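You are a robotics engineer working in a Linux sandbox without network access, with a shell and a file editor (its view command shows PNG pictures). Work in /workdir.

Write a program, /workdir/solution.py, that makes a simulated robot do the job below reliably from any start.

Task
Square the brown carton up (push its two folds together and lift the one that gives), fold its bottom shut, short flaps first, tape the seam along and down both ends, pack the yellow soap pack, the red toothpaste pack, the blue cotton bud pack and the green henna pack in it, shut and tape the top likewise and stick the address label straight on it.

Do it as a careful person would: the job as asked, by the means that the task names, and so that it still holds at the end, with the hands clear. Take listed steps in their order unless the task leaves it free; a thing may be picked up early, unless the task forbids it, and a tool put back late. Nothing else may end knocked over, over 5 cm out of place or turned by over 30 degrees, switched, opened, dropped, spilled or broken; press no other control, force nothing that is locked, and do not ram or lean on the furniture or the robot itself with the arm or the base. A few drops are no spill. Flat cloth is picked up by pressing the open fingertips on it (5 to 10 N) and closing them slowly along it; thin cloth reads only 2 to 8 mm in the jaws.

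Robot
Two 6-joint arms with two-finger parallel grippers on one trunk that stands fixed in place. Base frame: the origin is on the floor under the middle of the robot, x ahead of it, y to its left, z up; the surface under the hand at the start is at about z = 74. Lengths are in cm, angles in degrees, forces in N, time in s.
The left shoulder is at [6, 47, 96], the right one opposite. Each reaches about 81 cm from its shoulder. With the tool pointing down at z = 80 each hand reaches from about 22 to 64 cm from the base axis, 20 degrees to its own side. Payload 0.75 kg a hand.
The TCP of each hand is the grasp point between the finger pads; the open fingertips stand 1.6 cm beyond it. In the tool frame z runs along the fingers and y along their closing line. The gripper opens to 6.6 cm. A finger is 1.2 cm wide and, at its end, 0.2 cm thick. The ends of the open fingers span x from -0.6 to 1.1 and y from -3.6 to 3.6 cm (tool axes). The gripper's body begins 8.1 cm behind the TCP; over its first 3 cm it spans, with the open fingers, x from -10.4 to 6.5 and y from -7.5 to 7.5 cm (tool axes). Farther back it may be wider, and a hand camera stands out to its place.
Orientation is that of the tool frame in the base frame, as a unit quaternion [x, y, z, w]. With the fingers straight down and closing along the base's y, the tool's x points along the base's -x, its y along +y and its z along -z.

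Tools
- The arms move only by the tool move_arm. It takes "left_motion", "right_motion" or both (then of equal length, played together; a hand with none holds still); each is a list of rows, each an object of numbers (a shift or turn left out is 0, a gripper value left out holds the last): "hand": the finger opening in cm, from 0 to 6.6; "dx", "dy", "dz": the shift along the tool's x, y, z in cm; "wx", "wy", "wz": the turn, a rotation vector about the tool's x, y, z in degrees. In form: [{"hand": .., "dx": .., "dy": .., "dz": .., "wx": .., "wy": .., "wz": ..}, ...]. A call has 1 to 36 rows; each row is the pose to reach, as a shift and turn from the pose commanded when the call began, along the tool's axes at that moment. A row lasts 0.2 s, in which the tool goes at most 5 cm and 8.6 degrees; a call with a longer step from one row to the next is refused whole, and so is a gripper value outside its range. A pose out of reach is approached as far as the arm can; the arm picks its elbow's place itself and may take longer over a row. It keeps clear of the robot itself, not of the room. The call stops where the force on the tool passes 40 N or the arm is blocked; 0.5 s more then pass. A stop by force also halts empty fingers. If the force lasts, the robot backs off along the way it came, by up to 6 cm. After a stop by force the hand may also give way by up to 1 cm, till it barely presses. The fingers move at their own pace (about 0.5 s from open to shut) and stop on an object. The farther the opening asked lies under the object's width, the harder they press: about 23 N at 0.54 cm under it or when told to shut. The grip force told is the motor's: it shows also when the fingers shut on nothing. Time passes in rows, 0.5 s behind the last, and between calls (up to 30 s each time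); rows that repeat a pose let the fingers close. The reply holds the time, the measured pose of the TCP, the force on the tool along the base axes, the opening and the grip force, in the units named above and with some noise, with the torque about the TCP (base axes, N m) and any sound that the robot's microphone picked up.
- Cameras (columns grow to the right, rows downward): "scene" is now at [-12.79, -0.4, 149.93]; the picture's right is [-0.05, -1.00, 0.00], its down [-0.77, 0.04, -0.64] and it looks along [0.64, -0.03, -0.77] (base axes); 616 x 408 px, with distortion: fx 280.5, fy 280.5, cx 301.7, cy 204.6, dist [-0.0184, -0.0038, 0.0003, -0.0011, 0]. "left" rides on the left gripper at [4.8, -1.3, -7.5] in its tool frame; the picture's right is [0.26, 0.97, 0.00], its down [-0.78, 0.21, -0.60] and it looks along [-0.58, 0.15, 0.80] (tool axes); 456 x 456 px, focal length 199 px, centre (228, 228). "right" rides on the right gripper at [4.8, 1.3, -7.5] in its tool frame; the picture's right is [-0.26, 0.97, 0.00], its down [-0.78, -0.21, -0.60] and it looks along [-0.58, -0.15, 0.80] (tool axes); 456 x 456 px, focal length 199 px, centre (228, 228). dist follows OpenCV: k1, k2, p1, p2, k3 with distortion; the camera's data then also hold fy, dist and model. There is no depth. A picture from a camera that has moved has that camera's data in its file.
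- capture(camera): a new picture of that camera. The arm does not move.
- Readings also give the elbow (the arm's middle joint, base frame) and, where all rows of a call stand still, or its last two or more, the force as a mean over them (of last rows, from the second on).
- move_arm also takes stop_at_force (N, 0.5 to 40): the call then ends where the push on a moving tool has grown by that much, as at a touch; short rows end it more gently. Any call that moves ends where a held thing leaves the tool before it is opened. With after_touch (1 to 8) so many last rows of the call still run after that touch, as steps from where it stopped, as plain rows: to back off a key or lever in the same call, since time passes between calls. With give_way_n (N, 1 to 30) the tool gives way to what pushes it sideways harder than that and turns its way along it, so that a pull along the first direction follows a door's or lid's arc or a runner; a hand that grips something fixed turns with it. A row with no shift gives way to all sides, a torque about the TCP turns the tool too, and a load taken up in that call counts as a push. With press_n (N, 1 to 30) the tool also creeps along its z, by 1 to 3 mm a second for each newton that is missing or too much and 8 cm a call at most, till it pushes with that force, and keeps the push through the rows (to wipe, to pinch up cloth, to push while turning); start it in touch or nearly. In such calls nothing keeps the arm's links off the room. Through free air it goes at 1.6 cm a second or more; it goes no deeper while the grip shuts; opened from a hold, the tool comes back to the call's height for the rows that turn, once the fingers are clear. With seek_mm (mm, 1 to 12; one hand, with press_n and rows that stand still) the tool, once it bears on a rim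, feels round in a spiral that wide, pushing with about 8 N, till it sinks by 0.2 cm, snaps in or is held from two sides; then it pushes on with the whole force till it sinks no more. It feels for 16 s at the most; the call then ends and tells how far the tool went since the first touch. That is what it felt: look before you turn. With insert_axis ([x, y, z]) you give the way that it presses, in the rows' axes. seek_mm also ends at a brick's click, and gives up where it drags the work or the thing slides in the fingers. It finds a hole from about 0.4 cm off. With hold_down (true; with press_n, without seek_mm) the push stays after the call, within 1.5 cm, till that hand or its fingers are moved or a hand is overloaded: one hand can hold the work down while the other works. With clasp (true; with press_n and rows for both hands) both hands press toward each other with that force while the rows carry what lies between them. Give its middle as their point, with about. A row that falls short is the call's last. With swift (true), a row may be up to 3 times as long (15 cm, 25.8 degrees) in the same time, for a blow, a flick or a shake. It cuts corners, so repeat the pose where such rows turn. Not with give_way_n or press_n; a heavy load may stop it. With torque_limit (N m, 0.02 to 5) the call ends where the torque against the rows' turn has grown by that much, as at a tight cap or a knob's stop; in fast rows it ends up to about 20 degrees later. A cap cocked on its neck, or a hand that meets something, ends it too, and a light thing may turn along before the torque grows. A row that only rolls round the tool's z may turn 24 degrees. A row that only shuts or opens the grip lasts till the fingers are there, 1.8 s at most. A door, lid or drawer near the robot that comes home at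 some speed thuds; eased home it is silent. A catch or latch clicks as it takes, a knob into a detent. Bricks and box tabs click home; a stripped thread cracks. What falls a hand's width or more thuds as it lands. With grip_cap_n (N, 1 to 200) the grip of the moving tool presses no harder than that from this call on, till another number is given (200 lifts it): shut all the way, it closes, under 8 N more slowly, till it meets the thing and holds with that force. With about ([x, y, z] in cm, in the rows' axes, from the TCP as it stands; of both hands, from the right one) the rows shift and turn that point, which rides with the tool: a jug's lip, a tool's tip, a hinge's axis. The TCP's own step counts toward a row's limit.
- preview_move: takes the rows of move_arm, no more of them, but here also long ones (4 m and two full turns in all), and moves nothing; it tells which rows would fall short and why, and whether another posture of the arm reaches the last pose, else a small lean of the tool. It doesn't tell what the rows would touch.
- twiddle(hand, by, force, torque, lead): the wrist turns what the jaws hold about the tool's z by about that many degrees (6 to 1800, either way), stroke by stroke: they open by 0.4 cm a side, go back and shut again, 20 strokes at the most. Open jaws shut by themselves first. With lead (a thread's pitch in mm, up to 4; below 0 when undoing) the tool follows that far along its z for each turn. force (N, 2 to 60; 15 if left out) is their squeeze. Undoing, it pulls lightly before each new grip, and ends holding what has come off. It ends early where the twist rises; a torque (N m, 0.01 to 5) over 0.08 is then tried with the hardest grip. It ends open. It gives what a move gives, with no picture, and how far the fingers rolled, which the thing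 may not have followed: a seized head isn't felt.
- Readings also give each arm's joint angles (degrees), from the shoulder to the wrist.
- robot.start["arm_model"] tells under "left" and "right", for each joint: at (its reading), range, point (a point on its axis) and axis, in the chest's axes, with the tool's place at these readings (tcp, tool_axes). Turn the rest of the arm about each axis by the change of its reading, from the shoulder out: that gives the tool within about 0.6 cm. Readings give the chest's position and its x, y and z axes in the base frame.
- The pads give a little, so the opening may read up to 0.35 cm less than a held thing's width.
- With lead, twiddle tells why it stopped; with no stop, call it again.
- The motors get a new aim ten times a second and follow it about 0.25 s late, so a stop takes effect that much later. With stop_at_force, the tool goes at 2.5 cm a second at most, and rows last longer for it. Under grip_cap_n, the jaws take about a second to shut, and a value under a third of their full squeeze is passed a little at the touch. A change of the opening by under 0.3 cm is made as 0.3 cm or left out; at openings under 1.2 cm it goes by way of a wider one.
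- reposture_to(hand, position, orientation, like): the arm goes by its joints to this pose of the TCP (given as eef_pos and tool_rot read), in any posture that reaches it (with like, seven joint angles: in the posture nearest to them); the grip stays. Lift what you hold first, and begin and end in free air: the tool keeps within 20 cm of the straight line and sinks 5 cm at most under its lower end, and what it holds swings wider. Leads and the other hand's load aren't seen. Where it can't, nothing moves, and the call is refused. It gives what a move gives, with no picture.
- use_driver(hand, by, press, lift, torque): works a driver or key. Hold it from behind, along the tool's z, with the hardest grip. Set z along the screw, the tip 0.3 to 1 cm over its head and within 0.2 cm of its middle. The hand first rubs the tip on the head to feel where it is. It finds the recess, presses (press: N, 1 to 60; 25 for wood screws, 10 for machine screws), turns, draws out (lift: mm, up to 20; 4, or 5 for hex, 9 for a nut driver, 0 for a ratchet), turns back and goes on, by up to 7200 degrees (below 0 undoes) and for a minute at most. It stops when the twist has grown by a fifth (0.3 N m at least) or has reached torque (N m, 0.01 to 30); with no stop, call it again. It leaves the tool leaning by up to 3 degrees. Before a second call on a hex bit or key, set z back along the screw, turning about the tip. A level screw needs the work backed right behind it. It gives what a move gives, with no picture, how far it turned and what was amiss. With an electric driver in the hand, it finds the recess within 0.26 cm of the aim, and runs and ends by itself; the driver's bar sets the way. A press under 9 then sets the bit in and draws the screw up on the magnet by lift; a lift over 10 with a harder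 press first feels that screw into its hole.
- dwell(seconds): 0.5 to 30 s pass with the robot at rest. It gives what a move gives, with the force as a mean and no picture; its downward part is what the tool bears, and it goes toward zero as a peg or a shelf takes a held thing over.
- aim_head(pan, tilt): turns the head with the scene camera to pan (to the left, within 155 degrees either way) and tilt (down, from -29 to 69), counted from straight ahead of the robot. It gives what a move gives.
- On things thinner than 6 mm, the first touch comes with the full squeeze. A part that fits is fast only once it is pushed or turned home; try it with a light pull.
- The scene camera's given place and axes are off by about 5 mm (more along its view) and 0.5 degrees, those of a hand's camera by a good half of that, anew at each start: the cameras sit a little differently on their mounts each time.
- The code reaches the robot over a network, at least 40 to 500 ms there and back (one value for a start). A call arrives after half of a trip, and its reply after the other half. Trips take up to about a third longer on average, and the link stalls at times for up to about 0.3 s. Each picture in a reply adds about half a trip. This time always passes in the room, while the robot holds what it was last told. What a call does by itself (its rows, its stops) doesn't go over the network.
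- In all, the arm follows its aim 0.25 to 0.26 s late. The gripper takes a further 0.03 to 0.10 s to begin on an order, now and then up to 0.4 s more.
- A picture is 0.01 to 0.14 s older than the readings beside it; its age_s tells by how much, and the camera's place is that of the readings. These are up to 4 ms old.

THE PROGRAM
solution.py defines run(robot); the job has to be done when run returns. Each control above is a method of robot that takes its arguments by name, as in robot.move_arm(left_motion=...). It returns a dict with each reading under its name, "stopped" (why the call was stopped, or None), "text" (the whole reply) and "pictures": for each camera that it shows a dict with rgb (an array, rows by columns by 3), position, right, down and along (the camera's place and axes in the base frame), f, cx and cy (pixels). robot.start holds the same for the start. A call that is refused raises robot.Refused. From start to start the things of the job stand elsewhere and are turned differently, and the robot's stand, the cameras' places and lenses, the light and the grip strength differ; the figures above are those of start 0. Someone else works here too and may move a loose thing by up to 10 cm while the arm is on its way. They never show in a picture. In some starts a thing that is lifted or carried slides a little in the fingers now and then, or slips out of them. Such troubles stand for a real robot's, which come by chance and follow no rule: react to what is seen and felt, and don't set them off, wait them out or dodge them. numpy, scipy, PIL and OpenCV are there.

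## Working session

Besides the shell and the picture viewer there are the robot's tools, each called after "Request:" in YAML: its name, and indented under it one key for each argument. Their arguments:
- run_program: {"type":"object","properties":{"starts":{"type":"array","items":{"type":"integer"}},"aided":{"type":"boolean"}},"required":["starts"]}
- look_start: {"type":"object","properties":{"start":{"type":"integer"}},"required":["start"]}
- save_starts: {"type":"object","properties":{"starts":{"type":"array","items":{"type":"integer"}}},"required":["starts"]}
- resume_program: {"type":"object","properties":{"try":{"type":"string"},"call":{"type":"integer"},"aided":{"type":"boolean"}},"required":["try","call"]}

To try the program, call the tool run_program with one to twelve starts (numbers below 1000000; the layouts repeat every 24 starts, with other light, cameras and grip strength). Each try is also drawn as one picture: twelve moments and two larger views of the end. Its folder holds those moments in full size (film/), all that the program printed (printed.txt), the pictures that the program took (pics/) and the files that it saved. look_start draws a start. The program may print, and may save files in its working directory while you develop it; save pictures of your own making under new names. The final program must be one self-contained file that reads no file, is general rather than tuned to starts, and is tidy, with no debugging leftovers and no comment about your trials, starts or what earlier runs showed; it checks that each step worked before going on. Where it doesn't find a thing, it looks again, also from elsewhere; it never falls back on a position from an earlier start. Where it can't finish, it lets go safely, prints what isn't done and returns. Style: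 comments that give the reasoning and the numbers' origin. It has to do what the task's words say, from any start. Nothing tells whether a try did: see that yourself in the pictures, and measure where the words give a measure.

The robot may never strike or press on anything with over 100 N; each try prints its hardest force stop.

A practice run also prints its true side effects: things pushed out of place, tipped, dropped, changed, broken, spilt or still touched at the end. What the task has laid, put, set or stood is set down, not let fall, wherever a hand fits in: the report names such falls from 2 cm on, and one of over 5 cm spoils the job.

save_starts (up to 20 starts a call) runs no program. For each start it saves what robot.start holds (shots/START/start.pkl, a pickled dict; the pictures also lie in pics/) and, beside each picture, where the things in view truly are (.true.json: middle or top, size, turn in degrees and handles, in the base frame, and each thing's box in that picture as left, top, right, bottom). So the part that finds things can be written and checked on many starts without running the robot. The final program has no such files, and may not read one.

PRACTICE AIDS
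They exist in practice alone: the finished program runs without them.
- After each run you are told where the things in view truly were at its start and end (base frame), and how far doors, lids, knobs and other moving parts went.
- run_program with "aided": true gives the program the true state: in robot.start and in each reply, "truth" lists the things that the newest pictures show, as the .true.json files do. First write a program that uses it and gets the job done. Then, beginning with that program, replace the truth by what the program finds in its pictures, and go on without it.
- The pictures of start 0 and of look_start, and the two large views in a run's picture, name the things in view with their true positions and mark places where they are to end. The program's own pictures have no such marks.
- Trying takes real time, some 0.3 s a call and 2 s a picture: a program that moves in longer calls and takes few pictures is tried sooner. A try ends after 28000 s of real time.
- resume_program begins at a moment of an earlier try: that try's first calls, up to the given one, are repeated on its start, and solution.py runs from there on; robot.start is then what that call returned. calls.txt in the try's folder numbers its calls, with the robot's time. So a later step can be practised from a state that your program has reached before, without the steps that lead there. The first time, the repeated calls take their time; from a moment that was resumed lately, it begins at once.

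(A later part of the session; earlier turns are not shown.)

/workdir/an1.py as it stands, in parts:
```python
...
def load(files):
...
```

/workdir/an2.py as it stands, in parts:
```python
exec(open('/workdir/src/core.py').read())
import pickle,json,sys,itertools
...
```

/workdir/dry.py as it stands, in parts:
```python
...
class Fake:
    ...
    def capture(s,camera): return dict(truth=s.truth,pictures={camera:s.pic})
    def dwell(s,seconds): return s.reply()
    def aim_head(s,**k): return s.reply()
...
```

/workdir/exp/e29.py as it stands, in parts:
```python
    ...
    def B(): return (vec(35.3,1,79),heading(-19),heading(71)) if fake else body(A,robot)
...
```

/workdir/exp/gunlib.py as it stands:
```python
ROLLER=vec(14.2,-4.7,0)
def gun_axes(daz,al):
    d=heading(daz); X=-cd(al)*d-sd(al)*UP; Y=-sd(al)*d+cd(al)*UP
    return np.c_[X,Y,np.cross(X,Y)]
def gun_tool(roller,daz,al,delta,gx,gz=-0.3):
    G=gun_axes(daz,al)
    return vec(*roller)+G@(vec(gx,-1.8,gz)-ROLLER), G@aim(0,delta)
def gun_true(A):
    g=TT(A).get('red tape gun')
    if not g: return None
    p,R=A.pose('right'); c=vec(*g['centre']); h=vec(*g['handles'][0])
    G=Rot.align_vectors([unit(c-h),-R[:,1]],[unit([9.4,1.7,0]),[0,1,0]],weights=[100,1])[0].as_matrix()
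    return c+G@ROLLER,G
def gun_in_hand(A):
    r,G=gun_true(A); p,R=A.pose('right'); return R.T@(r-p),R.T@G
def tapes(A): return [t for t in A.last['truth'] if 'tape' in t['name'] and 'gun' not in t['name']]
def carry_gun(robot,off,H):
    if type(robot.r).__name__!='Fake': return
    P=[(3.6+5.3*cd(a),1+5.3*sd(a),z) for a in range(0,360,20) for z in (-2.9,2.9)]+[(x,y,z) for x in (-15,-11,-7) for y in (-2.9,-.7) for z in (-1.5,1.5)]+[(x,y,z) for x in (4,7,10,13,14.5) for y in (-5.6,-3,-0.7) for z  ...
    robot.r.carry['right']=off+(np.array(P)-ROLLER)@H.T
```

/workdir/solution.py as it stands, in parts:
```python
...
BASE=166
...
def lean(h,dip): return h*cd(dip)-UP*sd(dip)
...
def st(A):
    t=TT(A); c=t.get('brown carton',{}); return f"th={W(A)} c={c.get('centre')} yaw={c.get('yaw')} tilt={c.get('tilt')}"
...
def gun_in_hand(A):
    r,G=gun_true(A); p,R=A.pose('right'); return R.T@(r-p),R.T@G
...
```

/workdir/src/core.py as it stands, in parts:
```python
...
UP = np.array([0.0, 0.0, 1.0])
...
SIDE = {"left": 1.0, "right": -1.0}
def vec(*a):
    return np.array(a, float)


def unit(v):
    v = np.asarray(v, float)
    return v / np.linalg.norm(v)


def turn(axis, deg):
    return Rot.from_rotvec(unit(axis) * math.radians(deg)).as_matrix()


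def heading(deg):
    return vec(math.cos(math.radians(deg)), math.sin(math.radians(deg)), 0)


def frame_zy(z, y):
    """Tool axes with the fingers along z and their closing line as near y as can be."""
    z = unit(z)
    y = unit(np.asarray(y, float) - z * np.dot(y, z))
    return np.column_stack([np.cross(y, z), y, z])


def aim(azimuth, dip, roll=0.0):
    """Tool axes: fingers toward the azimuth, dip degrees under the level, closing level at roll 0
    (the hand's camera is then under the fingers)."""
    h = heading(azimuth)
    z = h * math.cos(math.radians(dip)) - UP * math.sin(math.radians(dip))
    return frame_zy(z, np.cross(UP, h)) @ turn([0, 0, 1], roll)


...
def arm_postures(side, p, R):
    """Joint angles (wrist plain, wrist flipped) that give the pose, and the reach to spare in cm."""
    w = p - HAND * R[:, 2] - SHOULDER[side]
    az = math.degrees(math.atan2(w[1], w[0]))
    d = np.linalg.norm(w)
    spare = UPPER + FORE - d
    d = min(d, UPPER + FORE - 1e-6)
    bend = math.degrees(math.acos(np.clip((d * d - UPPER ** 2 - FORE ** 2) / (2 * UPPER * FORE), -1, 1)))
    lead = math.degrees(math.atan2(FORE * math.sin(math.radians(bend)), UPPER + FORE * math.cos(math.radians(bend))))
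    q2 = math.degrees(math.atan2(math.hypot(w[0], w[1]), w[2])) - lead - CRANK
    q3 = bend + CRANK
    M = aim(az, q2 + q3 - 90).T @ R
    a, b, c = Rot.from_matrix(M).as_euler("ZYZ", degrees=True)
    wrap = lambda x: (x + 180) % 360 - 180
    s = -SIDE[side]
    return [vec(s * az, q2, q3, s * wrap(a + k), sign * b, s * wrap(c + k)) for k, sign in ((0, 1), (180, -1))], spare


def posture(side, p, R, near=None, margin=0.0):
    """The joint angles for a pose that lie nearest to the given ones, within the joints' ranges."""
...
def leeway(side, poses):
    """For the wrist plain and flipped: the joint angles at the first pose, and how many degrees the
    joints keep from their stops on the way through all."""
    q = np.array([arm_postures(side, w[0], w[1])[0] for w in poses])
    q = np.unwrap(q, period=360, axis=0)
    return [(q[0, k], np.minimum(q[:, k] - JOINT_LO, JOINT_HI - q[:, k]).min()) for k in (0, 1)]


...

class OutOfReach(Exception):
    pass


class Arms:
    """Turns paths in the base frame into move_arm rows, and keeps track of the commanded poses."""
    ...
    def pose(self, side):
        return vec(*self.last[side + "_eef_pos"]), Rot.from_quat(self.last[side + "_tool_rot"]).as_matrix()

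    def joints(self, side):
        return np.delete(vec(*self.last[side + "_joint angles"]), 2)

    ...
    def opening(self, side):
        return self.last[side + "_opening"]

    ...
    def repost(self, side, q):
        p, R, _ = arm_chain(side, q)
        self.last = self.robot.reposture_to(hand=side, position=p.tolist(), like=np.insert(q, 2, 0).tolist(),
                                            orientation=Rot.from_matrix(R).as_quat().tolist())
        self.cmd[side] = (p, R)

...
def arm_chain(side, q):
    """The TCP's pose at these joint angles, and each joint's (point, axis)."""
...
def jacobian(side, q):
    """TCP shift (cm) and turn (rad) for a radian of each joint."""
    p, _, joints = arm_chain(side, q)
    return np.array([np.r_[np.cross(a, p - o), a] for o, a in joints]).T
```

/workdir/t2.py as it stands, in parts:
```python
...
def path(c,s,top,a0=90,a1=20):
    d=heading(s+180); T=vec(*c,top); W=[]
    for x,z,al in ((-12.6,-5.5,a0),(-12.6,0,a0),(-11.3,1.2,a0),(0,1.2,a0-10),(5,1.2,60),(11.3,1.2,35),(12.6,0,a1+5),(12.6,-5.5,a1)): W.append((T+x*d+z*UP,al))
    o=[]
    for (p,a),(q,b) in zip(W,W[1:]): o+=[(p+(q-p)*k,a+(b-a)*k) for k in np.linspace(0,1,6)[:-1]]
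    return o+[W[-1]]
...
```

View /workdir/v/t.png

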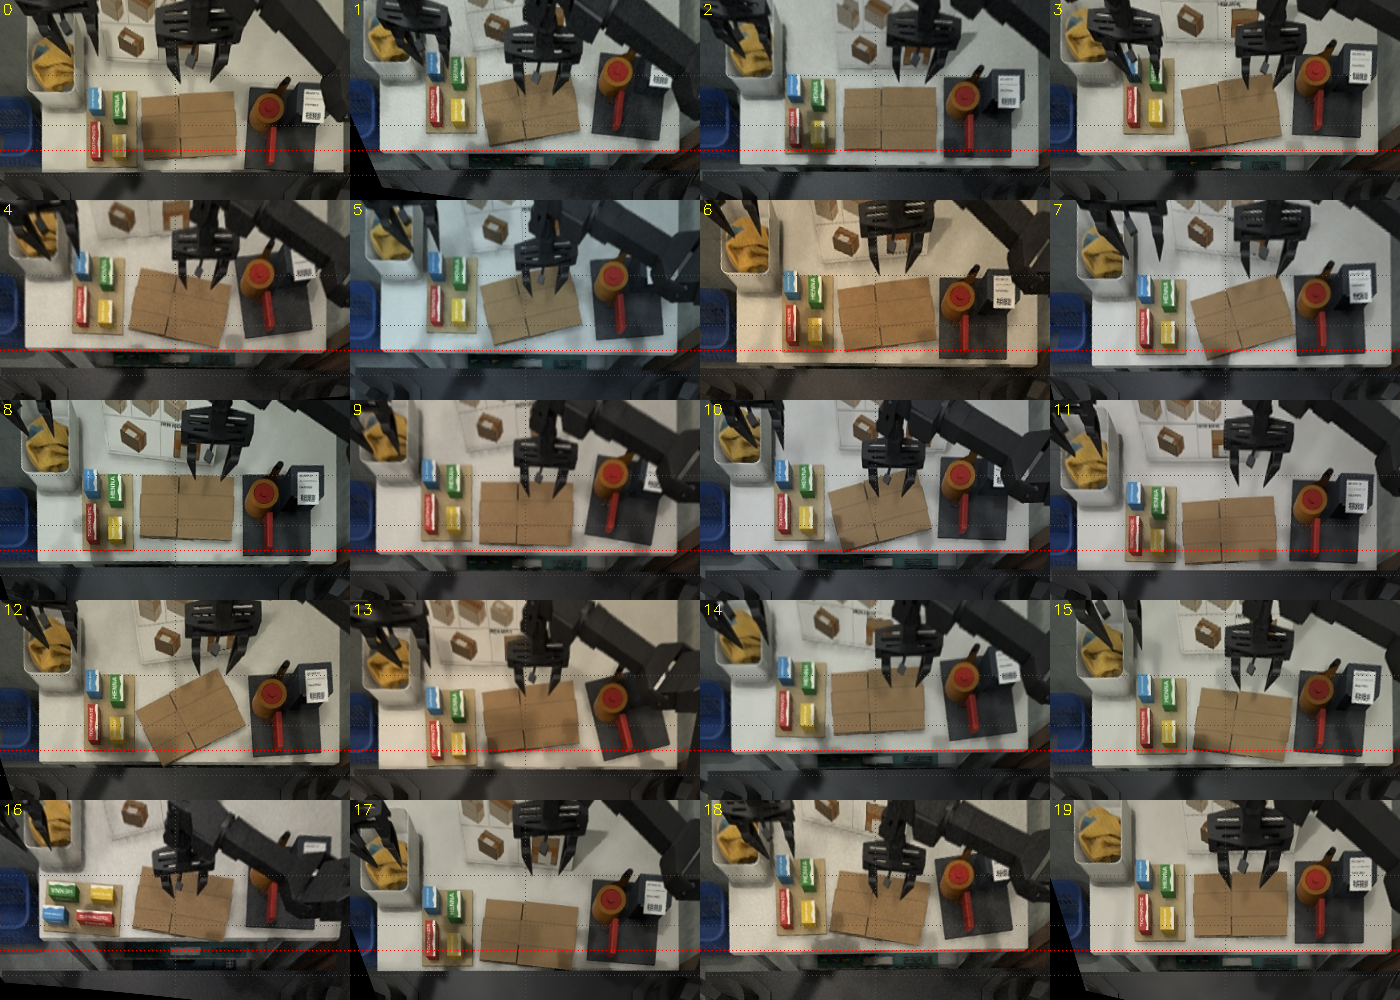

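```bash
cd /workdir
cat > t5.py <<'E'
import numpy as np,math
exec(open('src/core.py').read()+open('src/dbg.py').read()+open('exp/lib.py').read()+open('exp/gunlib.py').read())
off,H=vec(12.5,3.5,14.2),aim(0,38,180).T
def ev(side,poses):
    sp=min(arm_postures(side,p,R)[1] for p,R in poses); L=leeway(side,poses); k=int(L[1][1]>L[0][1])
    q=np.array([arm_postures(side,p,R)[0][k] for p,R in poses])
    return sp,L[k][1],np.abs(q[:,4]).min()
def tape(c,s,ztop):
    u=heading(s); d=-u; top=vec(*c,ztop); o=[]
    for x,z,al in ((-15,4,92),(-14,-3.5,106),(-12.5,-3.5,106),(-12.5,1,103),(-11,3,95),(-5,2,85),(2,2,80),(6,2,60),(11,2,35),(12.5,0,25),(12.5,-4,22),(17,-4,25),(18,5,50)):
        R=gun_axes(s+180,al)@H.T; o.append((top+x*d+z*UP-R@off,R))
    return o
for x in (38,41,44):
  print('x',x)
  for s in (-15,-25,-35,-45):
    o=f' s{s}:'
    for y in (2,-2,-6,-10):
        a=ev('right',tape((x,y),s,91.5)); b=ev('right',tape((x,y),s,84.2))
        o+=f'  y{y}: {a[0]:4.0f} {a[1]:3.0f} {a[2]:2.0f} /{b[0]:4.0f} {b[1]:3.0f} {b[2]:2.0f} |'
    print(o)
E
python3 t5.py
```

```text
x 38
 s-15:  y2:   -7   9 57 /  -5   6 46 |  y-2:   -6   9 54 /  -3   7 42 |  y-6:   -4   9 51 /  -2   7 40 |  y-10:   -3   9 49 /  -0   8 38 |
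 s-25:  y2:   -4  -0 65 /  -0  -7 50 |  y-2:   -2   9 61 /   1  13 46 |  y-6:   -0   9 58 /   3  22 44 |  y-10:    1  28 56 /   4  29 42 |
 s-35:  y2:   -8  -2 67 /  -7  -8 52 |  y-2:   -4  -2 63 /  -3  -8 48 |  y-6:   -1   0 59 /   0  -0 46 |  y-10:    3  20 57 /   4  15 43 |
 s-45:  y2:  -15  -3 57 / -14  -8 46 |  y-2:  -11  -2 57 / -10  -8 47 |  y-6:   -7  -2 58 /  -6  -8 45 |  y-10:   -3  -0 57 /  -2  -7 43 |
x 41
 s-15:  y2:  -10   9 56 /  -8   6 44 |  y-2:   -8   9 52 /  -6   6 41 |  y-6:   -7   9 49 /  -4   6 38 |  y-10:   -5   9 47 /  -3   7 35 |
 s-25:  y2:   -6   0 67 /  -3   1 52 |  y-2:   -4   9 61 /  -1   7 48 |  y-6:   -3   9 58 /   0  11 45 |  y-10:   -1   9 55 /   1  20 43 |
 s-35:  y2:   -8  -2 72 /  -7  -8 54 |  y-2:   -4  -2 65 /  -3  -8 50 |  y-6:   -0   6 60 /   1   3 46 |  y-10:    2  22 57 /   5  16 44 |
 s-45:  y2:  -15  -3 62 / -14  -8 50 |  y-2:  -11  -2 61 / -10  -8 50 |  y-6:   -7  -2 61 /  -6  -8 47 |  y-10:   -3  -0 58 /  -2  -7 44 |
x 44
 s-15:  y2:  -12   9 56 / -10   5 43 |  y-2:  -11   9 51 /  -8   6 39 |  y-6:   -9   9 48 /  -7   6 36 |  y-10:   -8   9 45 /  -6   6 33 |
 s-25:  y2:   -8   7 67 /  -6   4 54 |  y-2:   -6   9 60 /  -4   7 49 |  y-6:   -5   9 56 /  -3   7 45 |  y-10:   -4   9 53 /  -2   7 42 |
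 s-35:  y2:   -7  -2 77 /  -7  -8 57 |  y-2:   -4  -2 67 /  -3  -8 52 |  y-6:   -2   9 62 /   1   5 47 |  y-10:   -0   9 59 /   3  17 45 |
 s-45:  y2:  -14  -3 68 / -14  -8 55 |  y-2:  -10  -2 66 / -10  -8 52 |  y-6:   -6  -2 63 /  -6  -8 48 |  y-10:   -2  -0 60 /  -2  -7 46 |
```

```bash
cd /workdir
cat runs/027_start2/printed.txt | cut -c1-170; cat runs/026_start2/printed.txt | head -9| cut -c1-170; echo; cat runs/041_start2/printed.txt runs/042_start2/printed.txt | cut -c1-150; cat runs/040_start2/printed.txt | cut -c1-150; cat exp/e24.py
```

```text
carton [ 37.4 -11.   77.6] u [0.05, -1.0, -0.0] v [1.0, 0.05, 0.0] 25.4 res 0.2 bbf=0 btf=0 bw=155 fbf=0 lbf=0 ltf=0 lw=25 rbf=0
a est [36.7  6.3 74.3] true [36.5  6.7 74.4]
th=25.4 c=[37.1, -4.3, 74.2] yaw=-87.0 tilt=0
33 None [-0.2 -0.1 -0.2] th=32.9 c=[37.1, -4.2, 74.2] yaw=-86.0 tilt=0
45 None [-0.3  0.2 -0.1] th=45.7 c=[37.1, -5.1, 74.2] yaw=-86.0 tilt=0
60 None [-0.2 -0.1 -0.2] th=59.9 c=[37.4, -6.3, 74.2] yaw=-87.0 tilt=0
75 None [-0.2 -0.4 -0.5] th=73.9 c=[37.6, -7.6, 74.2] yaw=-88.0 tilt=0
90 None [-0.7 -0.1 -0.3] th=93.8 c=[37.3, -9.2, 74.2] yaw=-88.0 tilt=0
96 None [-0.2 -0.9 -0.3] th=95.5 c=[37.7, -9.1, 74.2] yaw=-88.0 tilt=0
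left off th=97.1 c=[37.5, -8.9, 74.2] yaw=-89.0 tilt=0
105 None [-0.4 -0.4 -0.3] th=105.1 c=[37.5, -8.9, 74.2] yaw=-89.0 tilt=0
120 None [-0.3 -0.5 -0.3] th=119.9 c=[37.5, -8.9, 74.2] yaw=-89.0 tilt=0
140 None [-0.1  0.1  0.6] th=135.0 c=[37.5, -8.5, 74.2] yaw=-89.0 tilt=0
160 stopped in row 5 (right hand): the force on the tool passed its limit at 40 N (the readings are from after the stop); the commanded pose is now the measured one [0.9 
172 stopped in row 6 (right hand): the force on the tool passed its limit at 40 N (the readings are from after the stop); the commanded pose is now the measured one [1.5 
177 stopped in row 6 (right hand): the force on the tool passed its limit at 40 N (the readings are from after the stop); the commanded pose is now the measured one [1.6 
160 stopped in row 6 (right hand): the force on the tool passed its limit at 44 N (the readings are from after the stop); the commanded pose is now the measured one [1.5 
140 None [-0.1  1.1  0.6] th=135.0 c=[37.6, -8.4, 74.2] yaw=-89.0 tilt=0
115 None [-0.2  0.4 -0.5] th=118.3 c=[37.4, -9.7, 74.2] yaw=-88.0 tilt=0
90 None [-0.3  0.6 -0.3] th=98.9 c=[37.3, -9.7, 74.2] yaw=-89.0 tilt=0
th=92.3 c=[37.3, -9.7, 74.2] yaw=-89.0 tilt=0
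carton [37.3 -9.4 81.9] u [0.03, -1.0, -0.0] v [1.0, 0.03, 0.0] 92.3 res 0.2 bbf=0 btf=-0 bw=88 lbf=-0 ltf=0 lw=92 rbf=0
th=92.3 c=[37.3, -9.7, 74.2] yaw=-89.0 tilt=0
6 None [-0.  0.  0.] [-0.1  0.  -0.2] th=6.2 c=[37.2, 3.4, 74.2] yaw=-88.0 tilt=0
10 None [0.1 0.2 0. ] [0.3 0.3 0.1] th=11.3 c=[37.3, 3.7, 74.2] yaw=-88.0 tilt=0
16 None [0.2 0.3 0. ] [0.5 0.5 0.5] th=19.3 c=[37.5, 3.7, 74.2] yaw=-87.0 tilt=0
25 None [0.2 0.3 0. ] [0.1 0.4 0.3] th=27.4 c=[37.4, 3.6, 74.2] yaw=-88.0 tilt=0
40 None [ 0.2  0.3 -0. ] [0.4 0.  0.5] th=40.6 c=[37.5, 3.6, 74.2] yaw=-88.0 tilt=0
60 None [0.8 1.5 0.4] [ 0.3 -0.1  0.5] th=56.1 c=[38.0, 0.7, 74.4] yaw=-89.0 tilt=1
72 None [-0.3 -0.1  0.8] [-0.3  0.3 -0. ] th=78.8 c=[37.2, -3.9, 74.6] yaw=-88.0 tilt=2
th=25.4 c=[37.1, -4.3, 74.2] yaw=-87.0 tilt=0
27 None [ 0.6 -0.4  1.3] th=22.7 c=[37.3, -4.0, 74.2] yaw=-86.0 tilt=0

carton [35.7 -8.1 86.4] u [0.87, -0.49, 0.0] v [0.0, -0.0, -1.0] 87.5 res 0.1 bbf=90 bw=92 fbf=91 lbf=104 lw=88 rbf=96 rtf=1 rw=88
6  [ 6.4 -0.5  1.1] m [ 6.8 -0.   1.2] al 58 [31.6, -14.6, 86.4] -5.871123934049583
11  [10.7 -0.6  1.2] m [11.8 -0.1  0.4] al 25 [31.6, -14.6, 86.4] -11.443785956632572
12  [14.2 -0.9 -2.8] m [13.8 -0.2 -1.6] al 29 [31.6, -14.6, 86.4] -14.014666840595346
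corner  [12.3 -0.8 -2.6] m [12.1  0.1 -1.5] al 22 [31.6, -14.6, 86.4] -7.596744174221866
down0  [12.2 -0.8 -3.2] m [11.8  0.4 -1.5] al 20 [31.7, -14.7, 86.4] -2.222553481016355
down1  [12.  -0.2 -5.5] m [11.3  0.3 -3.2] al 19 [32.0, -15.0, 86.4] -3.6893039750608576
down2  [12.  -0.4 -7.8] m [11.2  0.3 -5.3] al 20 [32.0, -15.0, 86.4] 4.2963141083150935
off  [17.2 -0.2 -7.6] m [16.6  0.4 -5.4] al 16 [32.0, -15.0, 86.4] -18.675536953515433
up stopped in row 3 (right hand): the force on the tool passed its limit at 40 N (the readings are from after the stop); the commanded pose is now the
carton [36.  -8.4 86.4] u [0.88, -0.48, -0.0] v [-0.0, 0.0, -1.0] 87.5 res 0.2 bbf=90 btf=2 bw=92 fbf=91 lbf=104 ltf=-0 lw=88 rbf=96
start  [12.3 -0.1 -7.8] m [12.3 -0.1 -7.8] al 19 [32.0, -15.0, 86.4] None
28  [12.2 -0.7 -7.9] m [12.  -0.2 -7.7] al 28 [32.1, -15.2, 86.4] None
36  [12.1 -0.7 -7.7] m [11.9 -0.2 -7.6] al 36 [32.1, -15.2, 86.4] None
44  [12.3 -0.8 -7.6] m [11.9 -0.3 -7.4] al 44 [32.1, -15.3, 86.4] None
48  [14.  -1.1 -6.9] m [13.5 -0.7 -6.8] al 48 [32.1, -15.3, 86.4] None
52  [15.4 -1.3 -6.9] m [15.2 -0.8 -6.9] al 51 [32.1, -15.3, 86.4] None
58  [17.  -0.7 -6.8] m [16.8 -0.8 -6.9] al 57 [32.1, -15.3, 86.4] None
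up  [17.5 -0.2  4.5] m [17.4 -0.5  4.3] al 59 [32.1, -15.3, 86.4] snap
carton [35.8 -8.4 86.4] u [0.88, -0.47, -0.0] v [-0.0, 0.0, -1.0] 87.4 res 0.1 bbf=80 bw=93 fbf=82 lbf=104 ltf=-0 lw=87 rbf=97
above  [-16.4  -0.3   4.7] m [-16.4  -0.4   4.7] al 94 [31.9, -15.0, 86.4]
[12.4  3.5 14.3]
pre  [-15.    0.2  -3.4] m [-15.    0.2  -3.4] al 106 [31.9, -15.0, 86.4]
press  [-12.8  -0.5  -5.3] m [-12.6  -0.4  -5.1] al 108 [31.8, -15.0, 86.4]
up1  [-12.6  -0.5  -2.4] m [-12.1  -0.6  -2.1] al 106 [31.5, -14.9, 86.6]
up2  [-12.5  -0.4  -0.4] m [-12.   -0.4  -0.1] al 103 [31.5, -14.9, 86.6]
up3  [-10.5   0.2   1.6] m [-10.4   0.2   1.6] al 102 [31.9, -15.0, 86.4]
corner  [-10.   -0.7   1.2] m [-9.9 -0.5  1.3] al 96 [31.9, -15.0, 86.4]
-8  [-8.1 -0.1  0.9] m [-8.2 -0.1  1. ] al 91 [31.9, -15.0, 86.4]
2  [ 2.2 -0.3  1. ] m [ 1.8 -0.1  1.1] al 81 [31.9, -15.0, 86.4]
[ 0.3 -0.1  0.9]
held  [ 2.1 -0.5  1. ] m [ 1.9 -0.1  1.1] al 80 [31.6, -14.6, 86.4]
6  [ 5.8 -0.9  1.1] m [ 5.4 -0.4  1.6] al 60 [31.6, -14.6, 86.4]
11  [ 9.8 -1.2  1.4] m [10.5 -0.5  1.2] al 27 [31.6, -14.6, 86.4]
13  [13.1 -1.4 -0.8] m [13.1 -0.6  0. ] al 24 [31.6, -14.6, 86.4]
corner  [13.6 -1.1 -1. ] m [13.8 -0.1 -0.4] al 16 [31.6, -14.6, 86.4]
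down0  [12.9 -1.1 -2.4] m [13.1 -0.1 -1.6] al 12 [31.6, -14.6, 86.4]
down1  [12.8 -1.  -3.8] m [12.9 -0.1 -2.7] al 13 [31.6, -14.6, 86.4]
down2  [12.8 -1.3 -7.1] m [12.8 -0.  -5.8] al 13 [31.6, -14.7, 86.4]
off  [16.5 -1.  -7.3] m [16.5 -0.  -6.1] al 13 [31.6, -14.7, 86.4]
up  [17.4 -1.1  2.8] m [17.1 -0.2  4. ] al 26 [31.6, -14.7, 86.4]
[12.5  4.6 14.2]
def exp(A,robot):
    fake=type(robot.r).__name__=='Fake'
    c,M,th=carton_state(A,robot); u=M[:,0]; d=-u; n=np.cross(UP,u); top=c+5.15*UP; daz=azim(d)
    off,H=vec(12.5,3.5,14.2),aim(0,38,180).T; A.last=robot.dwell(seconds=0.5)
    if not fake: off,H=gun_in_hand(A)
    carry_gun(robot,off,H)
    def T(x,z,al,F=vec(0,0,0),y=0): return push(A,'right',top+x*d+z*UP+y*n,gun_axes(daz,al)@H.T,F,off)
    def tell(tag):
        g=gun_true(A); m=where(A,'right',off)-top
        if g and not fake: e=g[0]-top; print(tag,(A.last['stopped'] or '')[:30],vec(e@d,e@n,e[2]),'m',vec(m@d,m@n,m[2]),'al',round(math.degrees(math.atan2(-g[1][2,0],-g[1][:,0]@d))),TT(A).get('brown carton',{}).get('centre'),A.last.get('heard'))
    tell('start')
    for al in (28,36,44): A.go(step=0.7,swing=3,right=T(12.5,-6,al,-5*d)); tell(al)
    A.picture('scene')
    for x,al in ((14,48),(15.5,52),(17,58)): A.go(step=0.7,swing=3,right=T(x,-5,al)); tell(al)
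    A.picture('scene')
    A.go(right=T(17,6,60)); tell('up'); A.picture('scene')
    A.last=robot.dwell(seconds=0.5);A.last=robot.dwell(seconds=0.5)
```

```bash
cd /workdir; df -h . | tail -1; du -sh runs; cat > t3.py <<'E'
import json,glob
for s in range(0,20):
    T={}
    for f in glob.glob(f'shots/{s}/pics/*.true.json'):
        d=json.load(open(f)); d=d if isinstance(d,list) else d.get('things',d)
        for t in d: T[t['name']]=t
    print(s,T['yellow soap pack']['centre'][2],T['address label']['centre'][2],[(n[:9],t['centre'],t.get('yaw')) for n,t in T.items() if 'board' in n or 'feeder' in n])
print([ (n,t.get('size')) for n,t in T.items() if 'carton' not in n])
E
python3 t3.py | cut -c1-200; ls pics | head -3; cat exp/e25.py | head -20
```

```text
/dev/vda        252G  1.9G   80G   3% /
417M	runs
0 76.4 82.3 [('beige par', [38.8, 25.8, 74.4], -90.0)]
1 76.4 82.3 [('beige par', [51.4, 30.1, 74.4], -90.0)]
2 76.4 82.3 [('beige par', [43.8, 25.8, 74.4], -90.0)]
3 76.4 82.3 [('beige par', [51.6, 30.1, 74.4], -90.0)]
4 76.4 82.3 [('beige par', [50.1, 29.8, 74.4], -92.0)]
5 76.4 82.3 [('beige par', [51.3, 30.0, 74.4], -90.0)]
6 76.4 82.3 [('beige par', [43.8, 25.8, 74.4], -90.0)]
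7 76.4 82.3 [('beige par', [43.8, 25.8, 74.4], -90.0)]
8 76.4 82.3 [('beige par', [43.8, 25.8, 74.4], -90.0)]
9 76.4 82.3 [('beige par', [48.8, 30.8, 74.4], -90.0)]
10 76.4 82.3 [('beige par', [48.8, 30.8, 74.4], -90.0)]
11 76.4 82.3 [('beige par', [40.1, 29.3, 74.4], -91.0)]
12 76.4 82.3 [('beige par', [43.8, 25.8, 74.4], -90.0)]
13 76.4 82.3 [('beige par', [38.2, 29.7, 74.4], -88.0)]
14 76.4 82.3 [('beige par', [50.1, 30.3, 74.4], -92.0)]
15 76.4 82.3 [('beige par', [43.8, 25.8, 74.4], -90.0)]
16 76.4 82.3 [('beige par', [46.1, 36.2, 74.4], -4.0)]
17 76.4 82.3 [('beige par', [38.8, 30.8, 74.4], -90.0)]
18 76.4 82.3 [('beige par', [51.1, 29.6, 74.4], -89.0)]
19 76.4 82.3 []
[('yellow soap pack', [8.5, 5.2, 3.2]), ('red toothpaste pack', [13.5, 3.8, 3.2]), ('blue cotton bud pack', [8.0, 5.0, 3.6]), ('green henna pack', [10.0, 5.0, 3.4]), ('address label', [7.6, 11.4, 0.0]
def exp(A,robot):
    fake=type(robot.r).__name__=='Fake'
    A.picture('scene'); A.last=robot.dwell(seconds=0.5)
    off,H=vec(12.5,3.5,14.2),aim(0,38,180).T
    if not fake: off,H=gun_in_hand(A)
    carry_gun(robot,off,H)
    A.go(left=[(A.cmd['left'][0]+vec(0,4,4),None),(A.cmd['left'][0]+vec(0,18,6),None)])
    R=H.T; P=vec(43.8,-34.2,77.7)+ROLLER
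    G=gun_axes(152,70)
    A.travel(right=[(at(vec(33,-22,104),G@H.T,off),G@H.T),(at(P+12*UP,R,off),R)]); A.go(step=1,right=(at(P-0.3*UP,R,off),R))
    A.go(hold=2,right=(None,None,5)); A.go(right=(A.cmd['right'][0]-4*R[:,2]+8*UP,R))
    if fake: robot.r.carry={}
    L=vec(44,-48,82.3)
    A.travel(right=view('right',L,-70,45,18)); A.picture('right')
    A.travel(right=view('right',L+vec(3,0,0),0,80,20)); A.picture('right')
    R=aim(0,20,90)
    A.travel(right=(vec(37.5,-48,87),R,4)); A.go(right=(vec(38.5,-48,83.5),R,4)); settle(A,right=vec(38.5,-48,83.5)); A.picture('right'); A.picture('scene')
    A.last=robot.dwell(seconds=0.5); show(A); print(A.joints('right'),TT(A).get('address label')); A.last=robot.dwell(seconds=0.5)
```

```bash
cd /workdir; cat > src/model.py <<'E'


# ---------------------------------------------------------------- the carton

TABLE = 74.0
CARD = 0.35                          # the card's thickness; the creases lie on its inner face
LENGTH, WIDTH = 22.0, 15.0           # inside
RIM_LONG, RIM_SHORT = 4.8, 4.42      # from the walls' middle to the creases of the long and short flaps
FLAP_LONG, FLAP_SHORT = 7.5, 7.2
LYING, INVERTED, UPRIGHT = "lying", "bottom up", "upright"


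class Carton:
    """Where the carton is and how it is folded. u runs along its long walls, n to the left of that.
    corner: the angle between its walls. flaps: the upper near, far, left and right flap, in degrees
    inward from straight up. Lying, x and y are the middle of the wall on the table."""

    def __init__(self, stance, x, y, yaw, corner=90.0, flaps=(0, 0, 0, 0)):
        self.stance, self.x, self.y, self.yaw, self.corner, self.flaps = stance, x, y, yaw, corner, tuple(flaps)
        self.u, self.n = heading(yaw), heading(yaw + 90)
        if stance == LYING:
            self.rise = self.u * cos(corner) + UP * sin(corner)
            self.centre = vec(x, y, TABLE + CARD) + WIDTH / 2 * self.rise
        else:
            self.centre = vec(x, y, TABLE + RIM_LONG + (FLAP_LONG if stance == INVERTED else 0.25))
        self.top = self.centre + (RIM_LONG + CARD) * UP

    def but(self, **changes):
        fields = dict(stance=self.stance, x=self.x, y=self.y, yaw=self.yaw, corner=self.corner, flaps=self.flaps)
        return Carton(**{**fields, **changes})

    def between(self, other, k):
        return self.but(**{f: getattr(self, f) + k * (getattr(other, f) - getattr(self, f)) for f in ("x", "y", "yaw")})

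    def near(self, other, cm, degrees):
        return math.hypot(self.x - other.x, self.y - other.y) < cm and abs(self.yaw - other.yaw) < degrees

    def on_flap(self, which, angle, radius):
        """A point on the outer face of an upper flap at that angle, and the face's normal."""
        inward = (self.u, -self.u, -self.n, self.n)[which]
        half, rim = (LENGTH / 2, RIM_SHORT) if which in (NEAR, FAR) else (WIDTH / 2, RIM_LONG)
        normal = UP * sin(angle) - inward * cos(angle)
        along = UP * cos(angle) + inward * sin(angle)
        return self.centre - half * inward + rim * UP + radius * along + CARD * normal, normal

    def panels(self):
        """Walls and flaps as rows of (corner, edge, edge, thickness), all in the base frame."""
        if self.stance == LYING:
            across, up = self.rise, -self.n
            lower = (0, 0, 0, 0)
            outward = (turn(self.n, -self.corner) @ UP, UP)
        else:
            across, up = heading(self.yaw + self.corner), UP
            lower = (0, 0, 0, 0) if self.stance == INVERTED else (90, 90, 90, 90)
            outward = (heading(self.yaw + self.corner + 90), self.n)
        walls = ((-LENGTH / 2 * self.u, WIDTH * across, outward[0], RIM_SHORT, FLAP_SHORT),
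                 (LENGTH / 2 * self.u, WIDTH * across, -outward[0], RIM_SHORT, FLAP_SHORT),
                 (WIDTH / 2 * across, LENGTH * self.u, outward[1], RIM_LONG, FLAP_LONG),
                 (-WIDTH / 2 * across, LENGTH * self.u, -outward[1], RIM_LONG, FLAP_LONG))
        rows = []
        for k, (middle, run, out, rim, flap) in enumerate(walls):
            middle = self.centre + middle
            rows.append((middle - run / 2 - rim * up, run, 2 * rim * up, CARD * out))
            # The slots between the flaps take 0.27 cm off each of their sides.
            run = run - 0.54 * unit(run)
            for way, angle in ((up, self.flaps[k]), (-up, lower[k])):
                rows.append((middle - run / 2 + rim * way, run, flap * (way * cos(angle) - out * sin(angle)),
                             CARD * (out * cos(angle) + way * sin(angle))))
        return np.array(rows)


NEAR, FAR, LEFT, RIGHT = range(4)
E
python3 - <<'E'
s=open('/workdir/src/core.py').read()
s=s.replace('''def turn(axis, deg):''','''def sin(deg):
    return math.sin(math.radians(deg))


def cos(deg):
    return math.cos(math.radians(deg))


def wrap(deg, period=360):
    return (deg + period / 2) % period - period / 2


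def azimuth(v):
    return math.degrees(math.atan2(v[1], v[0]))


def level(v):
    return v * vec(1, 1, 0)


def turn(axis, deg):''')
s=s.replace("    wrap = lambda x: (x + 180) % 360 - 180\n","")
s=s.replace('def aim(azimuth, dip, roll=0.0):','def aim(toward, dip, roll=0.0):').replace('h = heading(azimuth)','h = heading(toward)')
s=s.replace('''class OutOfReach(Exception):
    pass
''','''class Trouble(Exception):
    """A step did not go as planned."""


class OutOfReach(Trouble):
    pass
''')
open('/workdir/src/core.py','w').write(s)
E
cat > src/job.py <<'E'


# ---------------------------------------------------------------- the job

TIP = vec(0.25, 0, 1.6)              # the middle of the fingers' ends, in the tool frame
NO_FORCE = vec(0, 0, 0)
STIFFNESS = vec(50, 260, 230, 60, 150, 10)      # of the joints in N m/rad, from their lag under known loads
PARK = {side: (vec(40, 46 * SIDE[side], 104), aim(0, 65)) for side in SIDE}    # clear of the scene camera's view
PACKS = {"soap": (8.5, 5.2, 3.2), "toothpaste": (13.5, 3.8, 3.2), "cotton buds": (8.0, 5.0, 3.6), "henna": (10.0, 5.0, 3.4)}
# The tape gun's frame, as it lies: x from the handle to the nose, y toward the roll, z up.
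ROLLER = vec(14.2, -4.7, 0)
GUN_GRIP = vec(-4.5, -1.8, -0.3)


def together(steps):
    """A list of {side: pose} as {side: list of poses}."""
    return {side: [step[side] for step in steps] for side in steps[0]}


def within_reach(side, points, R, axis, most=45, spare=3.0):
    """R turned about the axis by the least angle that brings all fingertip points well within reach."""
    def to_spare(deg):
        Q = turn(axis, deg) @ R
        return min(arm_postures(side, p - Q @ TIP, Q)[1] for p in points)
    angles = sorted(range(-most, most + 1), key=abs)
    return turn(axis, next((a for a in angles if to_spare(a) >= spare), None) or
                (0 if to_spare(0) >= spare else max(angles, key=to_spare))) @ R


def gun_axes(along, pitch):
    """The gun's axes when it is drawn toward that azimuth, its handle raised by pitch ahead of the roller."""
    d = heading(along)
    x, y = -cos(pitch) * d - sin(pitch) * UP, -sin(pitch) * d + cos(pitch) * UP
    return np.column_stack([x, y, np.cross(x, y)])


class Job:
    def __init__(self, robot):
        self.robot = robot
        self.arms = Arms(robot)
        self.eyes = Eyes(self.arms)
        self.box = None

    # ------------------------------------------------------------ moving

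    def touch(self, side, point, R, force=NO_FORCE, grip=None, at=TIP):
        """The command that puts a point of the hand there and lets it push with that force. The force
        readings are mostly friction, but the joints are springs, so a force is a known lead of the command."""
        q = posture(side, point - R @ at, R, near=self.arms.joints(side), margin=-10)
        J = jacobian(side, q)
        torque = (J[:3].T @ force + J[3:].T @ np.cross(R @ at, force)) / 100
        return (*arm_chain(side, q + np.degrees(torque / STIFFNESS))[:2], grip)

    def where(self, side, at=TIP):
        p, R = self.arms.pose(side)
        return p + R @ at

    def go(self, **how):
        why = self.arms.go(**how)
        if why:
            raise Trouble(why)

    def travel(self, **how):
        why = self.arms.travel(**how)
        if why:
            raise Trouble(why)

    def shifted(self, side, by, grip=None):
        return self.arms.cmd[side][0] + by, self.arms.cmd[side][1], grip

    def settle(self, side, point, at=TIP, within=0.2):
        """Friction leaves the hand short of its command; ask for the rest until it is there."""
        for _ in range(3):
            rest = point - self.where(side, at)
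            if np.linalg.norm(rest) > within:
                self.go(**{side: self.shifted(side, rest)})

    def park(self, *sides):
        self.travel(**{side: PARK[side] for side in sides or SIDE})

    def look(self, expected=None):
        self.box = self.eyes.carton(expected or self.box)
        return self.box

    def attempts(self, what, done, step, tries=3):
        """Repeats a step until the picture after it shows it done."""
        for attempt in range(tries):
            if done():
                return
            try:
                step(attempt)
            except Trouble as trouble:
                print(f"{what}: {trouble}")
                self.withdraw()
                self.look()
        if not done():
            raise Trouble(f"{what} did not work")

    def withdraw(self):
        """Lets go of the carton, backs each hand off upward and parks it."""
        for side in SIDE:
            p, R = self.arms.pose(side)
            if p[2] < 101:
                self.arms.go(hold=2, **{side: (p, R, max(self.arms.opening(side), 3))})
                back = p - 4 * R[:, 2]
                self.arms.go(**{side: [(back, R), (vec(back[0], back[1] + 4 * SIDE[side], max(back[2], 101)), R)]})
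            self.arms.travel(**{side: PARK[side]})

    # ------------------------------------------------------------ the steps

    def survey(self):
        self.park()
        edge = self.eyes.survey()
        # The hands press on the carton 7.5 cm from its middle, and that point must lie over the table.
        # Nearer than 39 cm, the hand cameras would meet the robot's own platform.
        x = max(39.0, edge + 9)
        far = x - 39
        self.flat_place = Carton(LYING, x - 1, 1.5, -90)
        self.stand_place = Carton(INVERTED, x, -5, -90)
        # The gun reaches both end walls only with the carton to the right, its far end turned right too.
        self.tape_place = dict(x=x, y=-10.5 - 0.4 * far, yaw=-30 - 1.2 * far)
        # The left hand reaches down into the carton only if it stands near the middle.
        self.pack_place = dict(x=x, y=-2.5 + 0.75 * far, yaw=-20)
        self.box = self.eyes.flat_carton()

    def square_up(self):
        def step(attempt):
            if self.box.corner > 12:
                return self.overbend()
            if not self.box.near(self.flat_place, 1.2, 4):
                self.slide_flat()
            if self.box.corner <= 12 and self.box.near(self.flat_place, 2.5, 10):
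                self.lift_fold(attempt)
        self.attempts("squaring the carton up", lambda: self.box.corner > 85, step, tries=6)

    def slide_flat(self):
        """Draws the flat carton to where the hands have room beside both its folds."""
        def hands(box, height, force):
            middle = vec(box.x, box.y, TABLE) + WIDTH / 2 * box.u
            poses = {}
            for side, s in SIDE.items():
                point = middle - s * 11 * box.u + (0.9 - 0.2 * s + height) * UP
                R = aim(box.yaw + 90 - 90 * s, dips[side])
                poses[side] = self.touch(side, point, R, -force * UP, 5)
            return poses
        dips = {}
        for side, s in SIDE.items():
            point = vec(self.box.x, self.box.y, TABLE + 6) + (WIDTH / 2 - s * 11) * self.box.u
            R = within_reach(side, [point], aim(self.box.yaw + 90 - 90 * s, 80), self.box.n, most=30)
            dips[side] = math.degrees(math.atan2(-R[2, 2], s * R[:, 2] @ self.box.u))
        start, goal = self.box, self.flat_place
        self.travel(**hands(start, 6, 0))
        self.go(step=1.5, **hands(start, 0, 6))
        held = {side: self.where(side) - start.centre * vec(1, 1, 0) for side in SIDE}
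        self.go(step=1, swing=3, **together([hands(start.between(goal, k), 0, 6) for k in (0.5, 1)]))
        goal = start.between(goal, 1)
        for _ in range(2):
            self.go(**{side: self.shifted(side, level(goal.centre + turn(UP, goal.yaw - start.yaw) @ held[side]
                                                      - self.where(side))) for side in SIDE})
        self.go(step=1.5, **{side: self.shifted(side, 9 * UP) for side in SIDE})
        self.park()
        self.look(goal)

    def lift_fold(self, attempt):
        """Pushes the two folds together and lifts the right one. The left fingers make a ramp, the right
        ones stand nearly upright: an overhang on the left or a ramp on the right would lock the carton flat."""
        box = self.box
        u = box.u
        left_fold = vec(box.x, box.y, TABLE) - LENGTH / 2 * u
        right_fold = left_fold + (LENGTH + WIDTH) * u
        ramp = aim(box.yaw, 61 - attempt, 90)
        hook = lambda dip: aim(box.yaw + 180, dip, 90)
        def outside(height):
            return dict(left=self.touch("left", left_fold - 1.4 * u + height * UP, ramp, grip=0),
                        right=self.touch("right", right_fold + 1.4 * u + height * UP, hook(76), grip=0))
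        self.travel(**outside(7))
        self.go(step=2, **outside(-0.4))
        stop, fold = self.where("left"), self.where("right") - 2.6 * u
        harder = 1 + 0.1 * attempt
        self.go(step=0.6, left=[self.touch("left", stop, ramp, f * harder * u - 8 * UP) for f in (0, 12)],
                right=[self.touch("right", fold, hook(76), -f * harder * u + up * UP) for f, up in ((3, 0), (15, 8))])
        stop, fold = self.where("left"), self.where("right")
        # The push that the creases need falls fast as the carton opens. Late on, both hands move to the
        # right with it, which takes the left one away from the packs.
        for angle, push, dip, shift in ((6, 15, 76, 0), (10, 14, 74, 0), (16, 9, 72, 0), (25, 6, 70, 0),
                                        (40, 4, 70, 0), (60, 3, 70, 4), (72, 3, 70, 7)):
            push *= harder
            point = (fold + WIDTH * ((cos(angle) - 1) * u + (sin(angle) - sin(2)) * UP) + shift * u
                     - 1.5 * np.clip((angle - 25) / 35, 0, 1) * UP)
            brace = max(push - 3, 0) * u + (5 * u if shift else -6 * UP)
            self.go(step=1, swing=5, left=self.touch("left", stop + shift * u + (0.6 * UP if shift else 0), ramp, brace),
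                    right=self.touch("right", point, hook(dip), -push * u + (10 if angle < 45 else 5) * UP))
        self.go(step=1, right=self.shifted("right", 9 * u))
        self.go(step=2, left=[self.shifted("left", -2.5 * u + UP), self.shifted("left", -4 * u + 14 * UP)],
                right=[self.shifted("right", 2 * u + UP), self.shifted("right", 3 * u + 8 * UP)])
        self.park()
        self.look(box.but(x=box.x + 7 * u[0], y=box.y + 7 * u[1], corner=25))

    def overbend(self):
        """The creases spring back by about 44 degrees, so the carton is bent on to their stop at 135.
        The raised fold rides between the open right fingers, and the left ones keep the carton from sliding."""
        box = self.box
        u = box.u
        foot = vec(box.x, box.y, TABLE + CARD) - LENGTH / 2 * u
        room = np.clip(foot[1] - 1.5, 0, 5)

        def fold(angle, shift):
            return (foot + (LENGTH + shift) * u + WIDTH * (cos(angle) * u + sin(angle) * UP)
                    + CARD * (UP + math.tan(math.radians(min(angle, 100) / 2)) * u))

        def stop(shift, dip, gap=0.0, height=0.8, force=4):
            return self.touch("left", foot + (shift - 0.6 - gap) * u + height * UP, aim(box.yaw, dip, 90), force * u, 0)

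        R = aim(box.yaw + 180, 55, 90)
        dip = np.interp(box.corner, (45, 90), (61, 45))
        beside = lambda depth: self.touch("right", fold(box.corner, 0) + depth * R[:, 2], R, grip=6)
        self.travel(left=stop(0, dip, 2, 12, 0), right=beside(-8))
        self.go(step=2, left=[stop(0, dip, 1.2, 0.5, 0), stop(0, dip, 0, 0.5, 0)], right=[beside(-2), beside(2.5)])
        for angle, share, left_dip, dip, press in ((box.corner + 6, 0, dip, 55, 0), (45, 0.25, 61, 55, 0), (60, 0.5, 58, 55, 2),
                                                   (75, 0.75, 50, 55, 4), (90, 1, 45, 55, 6), (96, 1, 45, 55, 7),
                                                   (105, 1, 0, 55, 7), (120, 1, 0, 60, 5), (143, 1, 0, 70, 3),
                                                   (115, 1, 0, 60, 0), (90, 1, 0, 55, 0)):
            if left_dip and angle < box.corner + 6:
                continue
            if angle == 105:
                self.go(step=1.5, left=[self.shifted("left", -6 * u + 3 * UP), self.shifted("left", -12 * u + 16 * UP)])
            # With the jaws 4 cm open, the fold touches the upper finger and the wall the lower one's end.
            R = aim(box.yaw + 180, dip, 90)
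            wall = max(angle, dip)
            point = (fold(angle, share * room) - 4 * cos(dip) / sin(wall) * (cos(wall) * u + sin(wall) * UP)
                     + 2 * (cos(dip) * UP - sin(dip) * u))
            force = (2 * (cos(angle) * UP - sin(angle) * u) + (4 * UP if angle < 70 else 0)
                     - press * (cos(angle) * u + sin(angle) * UP if angle < 125 else UP))
            hands = dict(right=self.touch("right", point, R, force, 4))
            if left_dip:
                hands["left"] = stop(share * room, left_dip)
            why = self.arms.go(step=1, swing=5, **hands)
            if why and angle != 143:
                raise Trouble(why)
        self.go(step=1.5, right=self.shifted("right", 8 * u + 6 * UP))
        self.park()
        self.look(box.but(x=box.x + room * u[0], y=box.y + room * u[1], corner=91))

    def stand_up(self):
        """Clasps the end walls and turns the carton bottom up: the two left fingers turn it, and it pivots
        on the closed right ones."""
        def step(attempt):
            start, goal = self.box, self.stand_place.but(corner=self.box.corner)

            def hands(k, force, gap=0.0, lift=0.0):
                yaw = start.yaw + k * (goal.yaw - start.yaw)
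                u = heading(yaw)
                v, n = (turn(u, -90 * k) @ w for w in (heading(yaw + 90), UP))
                c = start.centre + k * (goal.centre - start.centre)
                c[2] = TABLE + (WIDTH / 2 + CARD) * cos(90 * k) + (RIM_LONG + FLAP_LONG) * sin(90 * k) + lift
                turning = np.column_stack([v, n, u]) @ turn([0, 1, 0], 20 * k)
                return dict(left=self.touch("left", c - (11.8 + gap) * u + 2 * n, turning, force * u, 6.6),
                            right=self.touch("right", c + (11.8 + gap) * u + 2 * n, aim(yaw + 180, 30), -force * u, 0))
            # The clasp creeps about 2 cm under the carton's weight, hence the 4 cm of lift.
            way = together([hands(k, 8, lift=4) for k in np.linspace(0, 1, 10)])
            self.travel(then=way, **hands(0, 0, 3, 9))
            self.go(**hands(0, 0, 2.2))
            self.go(step=1, **hands(0, 8))
            self.go(step=1.5, swing=5, **way)
            self.go(step=0.7, **hands(1, 8))
            self.go(step=1, **hands(1, 0, 3))
            self.go(**hands(1, 0, 8, 10))
            self.park()
            self.look(goal)
        self.attempts("standing the carton up", lambda: self.box.stance == INVERTED, step)

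    def straddle(self, side, out, height, grip, lean=0, aside=0.0):
        """A hand pointing down over an end wall, one finger inside it and one outside."""
        box = self.box
        R = turn(box.u, lean) @ frame_zy(-UP, -box.u)
        point = box.centre - SIDE[side] * (11.2 + out) * box.u + (RIM_SHORT + height) * UP + (aside + 0.95) * box.n
        return self.touch(side, point, R, grip=grip)

    # Out from the wall and up from its rim: the inner finger sweeps the flap in and then down.
    SWEEP = ((5.5, 5), (2, 4.6), (0, 3), (-0.3, 0.5), (0, -2.2))

    def fold_bottom_short_flaps(self):
        """Pinches each short flap flat against its wall. From there it springs back to a little under level,
        where the long flaps can pass over it; they jam on its edges if it stands any higher."""
        def step(attempt):
            hands = lambda *how: {side: self.straddle(side, *how) for side in SIDE}
            self.travel(**hands(7, 9, 6.6))
            self.go(step=1, **together([hands(out, height, 6.6) for out, height in self.SWEEP]))
            self.go(hold=2, **hands(0, -2.2, 0.6))
            self.go(step=1.5, **together([hands(0, -2.2, grip) for grip in (2, 4, 6)] + [hands(0, 4, 6), hands(3, 9, 6)]))
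            self.park()
            self.look(self.box.but(flaps=(104, 104, 0, 0)))
        self.attempts("folding the short flaps", lambda: min(self.box.flaps[:2]) > 80, step)

    def shift_to(self, place):
        """Clasps the end walls and slides the carton to that place."""
        def step(attempt):
            start, goal = self.box, self.box.but(**place)
            height = 0 if start.stance == INVERTED else 1.8

            def hands(k, force, gap=0.0, lift=0.0):
                box = start.between(goal, k)
                ends = {side: box.centre - s * (11.8 + gap) * box.u + (height + lift) * UP for side, s in SIDE.items()}
                beyond = ends["right"] + (4 - gap) * box.u
                R = within_reach("right", [beyond], aim(box.yaw + 180, 25), UP, most=40)
                return dict(left=self.touch("left", ends["left"], aim(box.yaw, 42), force * box.u, 6.6),
                            right=self.touch("right", ends["right"], R, -force * box.u, 0))
            way = together([hands(k, 7) for k in np.linspace(0, 1, 7)])
            self.travel(then=way, **hands(0, 0, 4, 12))
            self.go(**hands(0, 0, 2.5))
            self.go(step=1, **hands(0, 7))
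            self.go(step=1.5, swing=4, **way)
            self.go(step=1, **hands(1, 0, 3))
            self.go(**hands(1, 0, 4, 15))
            self.park()
            self.look(goal)
        self.attempts("moving the carton", lambda: self.box.near(self.box.but(**place), 2, 5), step)

    def on_long_flap(self, side, angle, radius, dip, force=1.5, gap=0.0):
        """Closed fingers on the outer face of the long flap on the hand's own side."""
        box = self.box
        point, normal = box.on_flap(LEFT if side == "left" else RIGHT, angle, radius)
        R = aim(box.yaw - 90 * SIDE[side] + (30 if side == "left" else 5), dip)
        # A fingertip is 1.7 cm wide, so its corner touches first.
        return self.touch(side, point + (gap + 0.85 * abs(R[:, 0] @ normal)) * normal, R, -force * normal, 0)

    FOLD = ((0, 5, 30), (35, 5, 35), (70, 4.5, 40), (95, 4.2, 42, 4), (100, 4.2, 42, 6))
    UNFOLD = ((70, 4.5, 42, 0), (45, 5, 40, 0, 1), (20, 9, 40, 0, 6))

    def fold_bottom_long_flaps(self):
        """Both at once, since the empty carton would slide away from one. They spring back to half shut."""
        def step(attempt):
            hands = lambda *how: {side: self.on_long_flap(side, *how) for side in SIDE}
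            way = together([hands(*how) for how in self.FOLD])
            self.travel(then=way, **hands(0, 9, 30, 0, 7))
            self.go(**hands(0, 5, 30, 0, 2))
            self.go(step=1, **way)
            self.go(step=1.5, **together([hands(*how) for how in self.UNFOLD]))
            self.park()
            self.look(self.box.but(flaps=(104, 104, 46, 46)))
        self.attempts("folding the long flaps", lambda: min(self.box.flaps[2:]) > 30, step)

    def fold_top(self):
        """The packs leave room to overbend the far short flap only. The left hand holds the near one down
        on the packs, which also keeps the carton still, until the right long flap lies over it."""
        def step(attempt):
            box = self.box
            R = aim(box.yaw, 45)

            def on_near_flap(angle, radius, force, gap=0.0):
                point, normal = box.on_flap(NEAR, angle, radius)
                return self.touch("left", point + 2 * box.n + (gap + 0.85 * abs(R[:, 0] @ normal)) * normal, R, -force * normal, 0)
            far_hand = lambda *how: self.straddle("right", *how, lean=12, aside=1.5)
            self.travel(left=on_near_flap(0, 9, 0, 5), right=far_hand(6, 9, 6.6))
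            self.go(left=on_near_flap(0, 5, 0, 2), right=far_hand(*self.SWEEP[0], 6.6))
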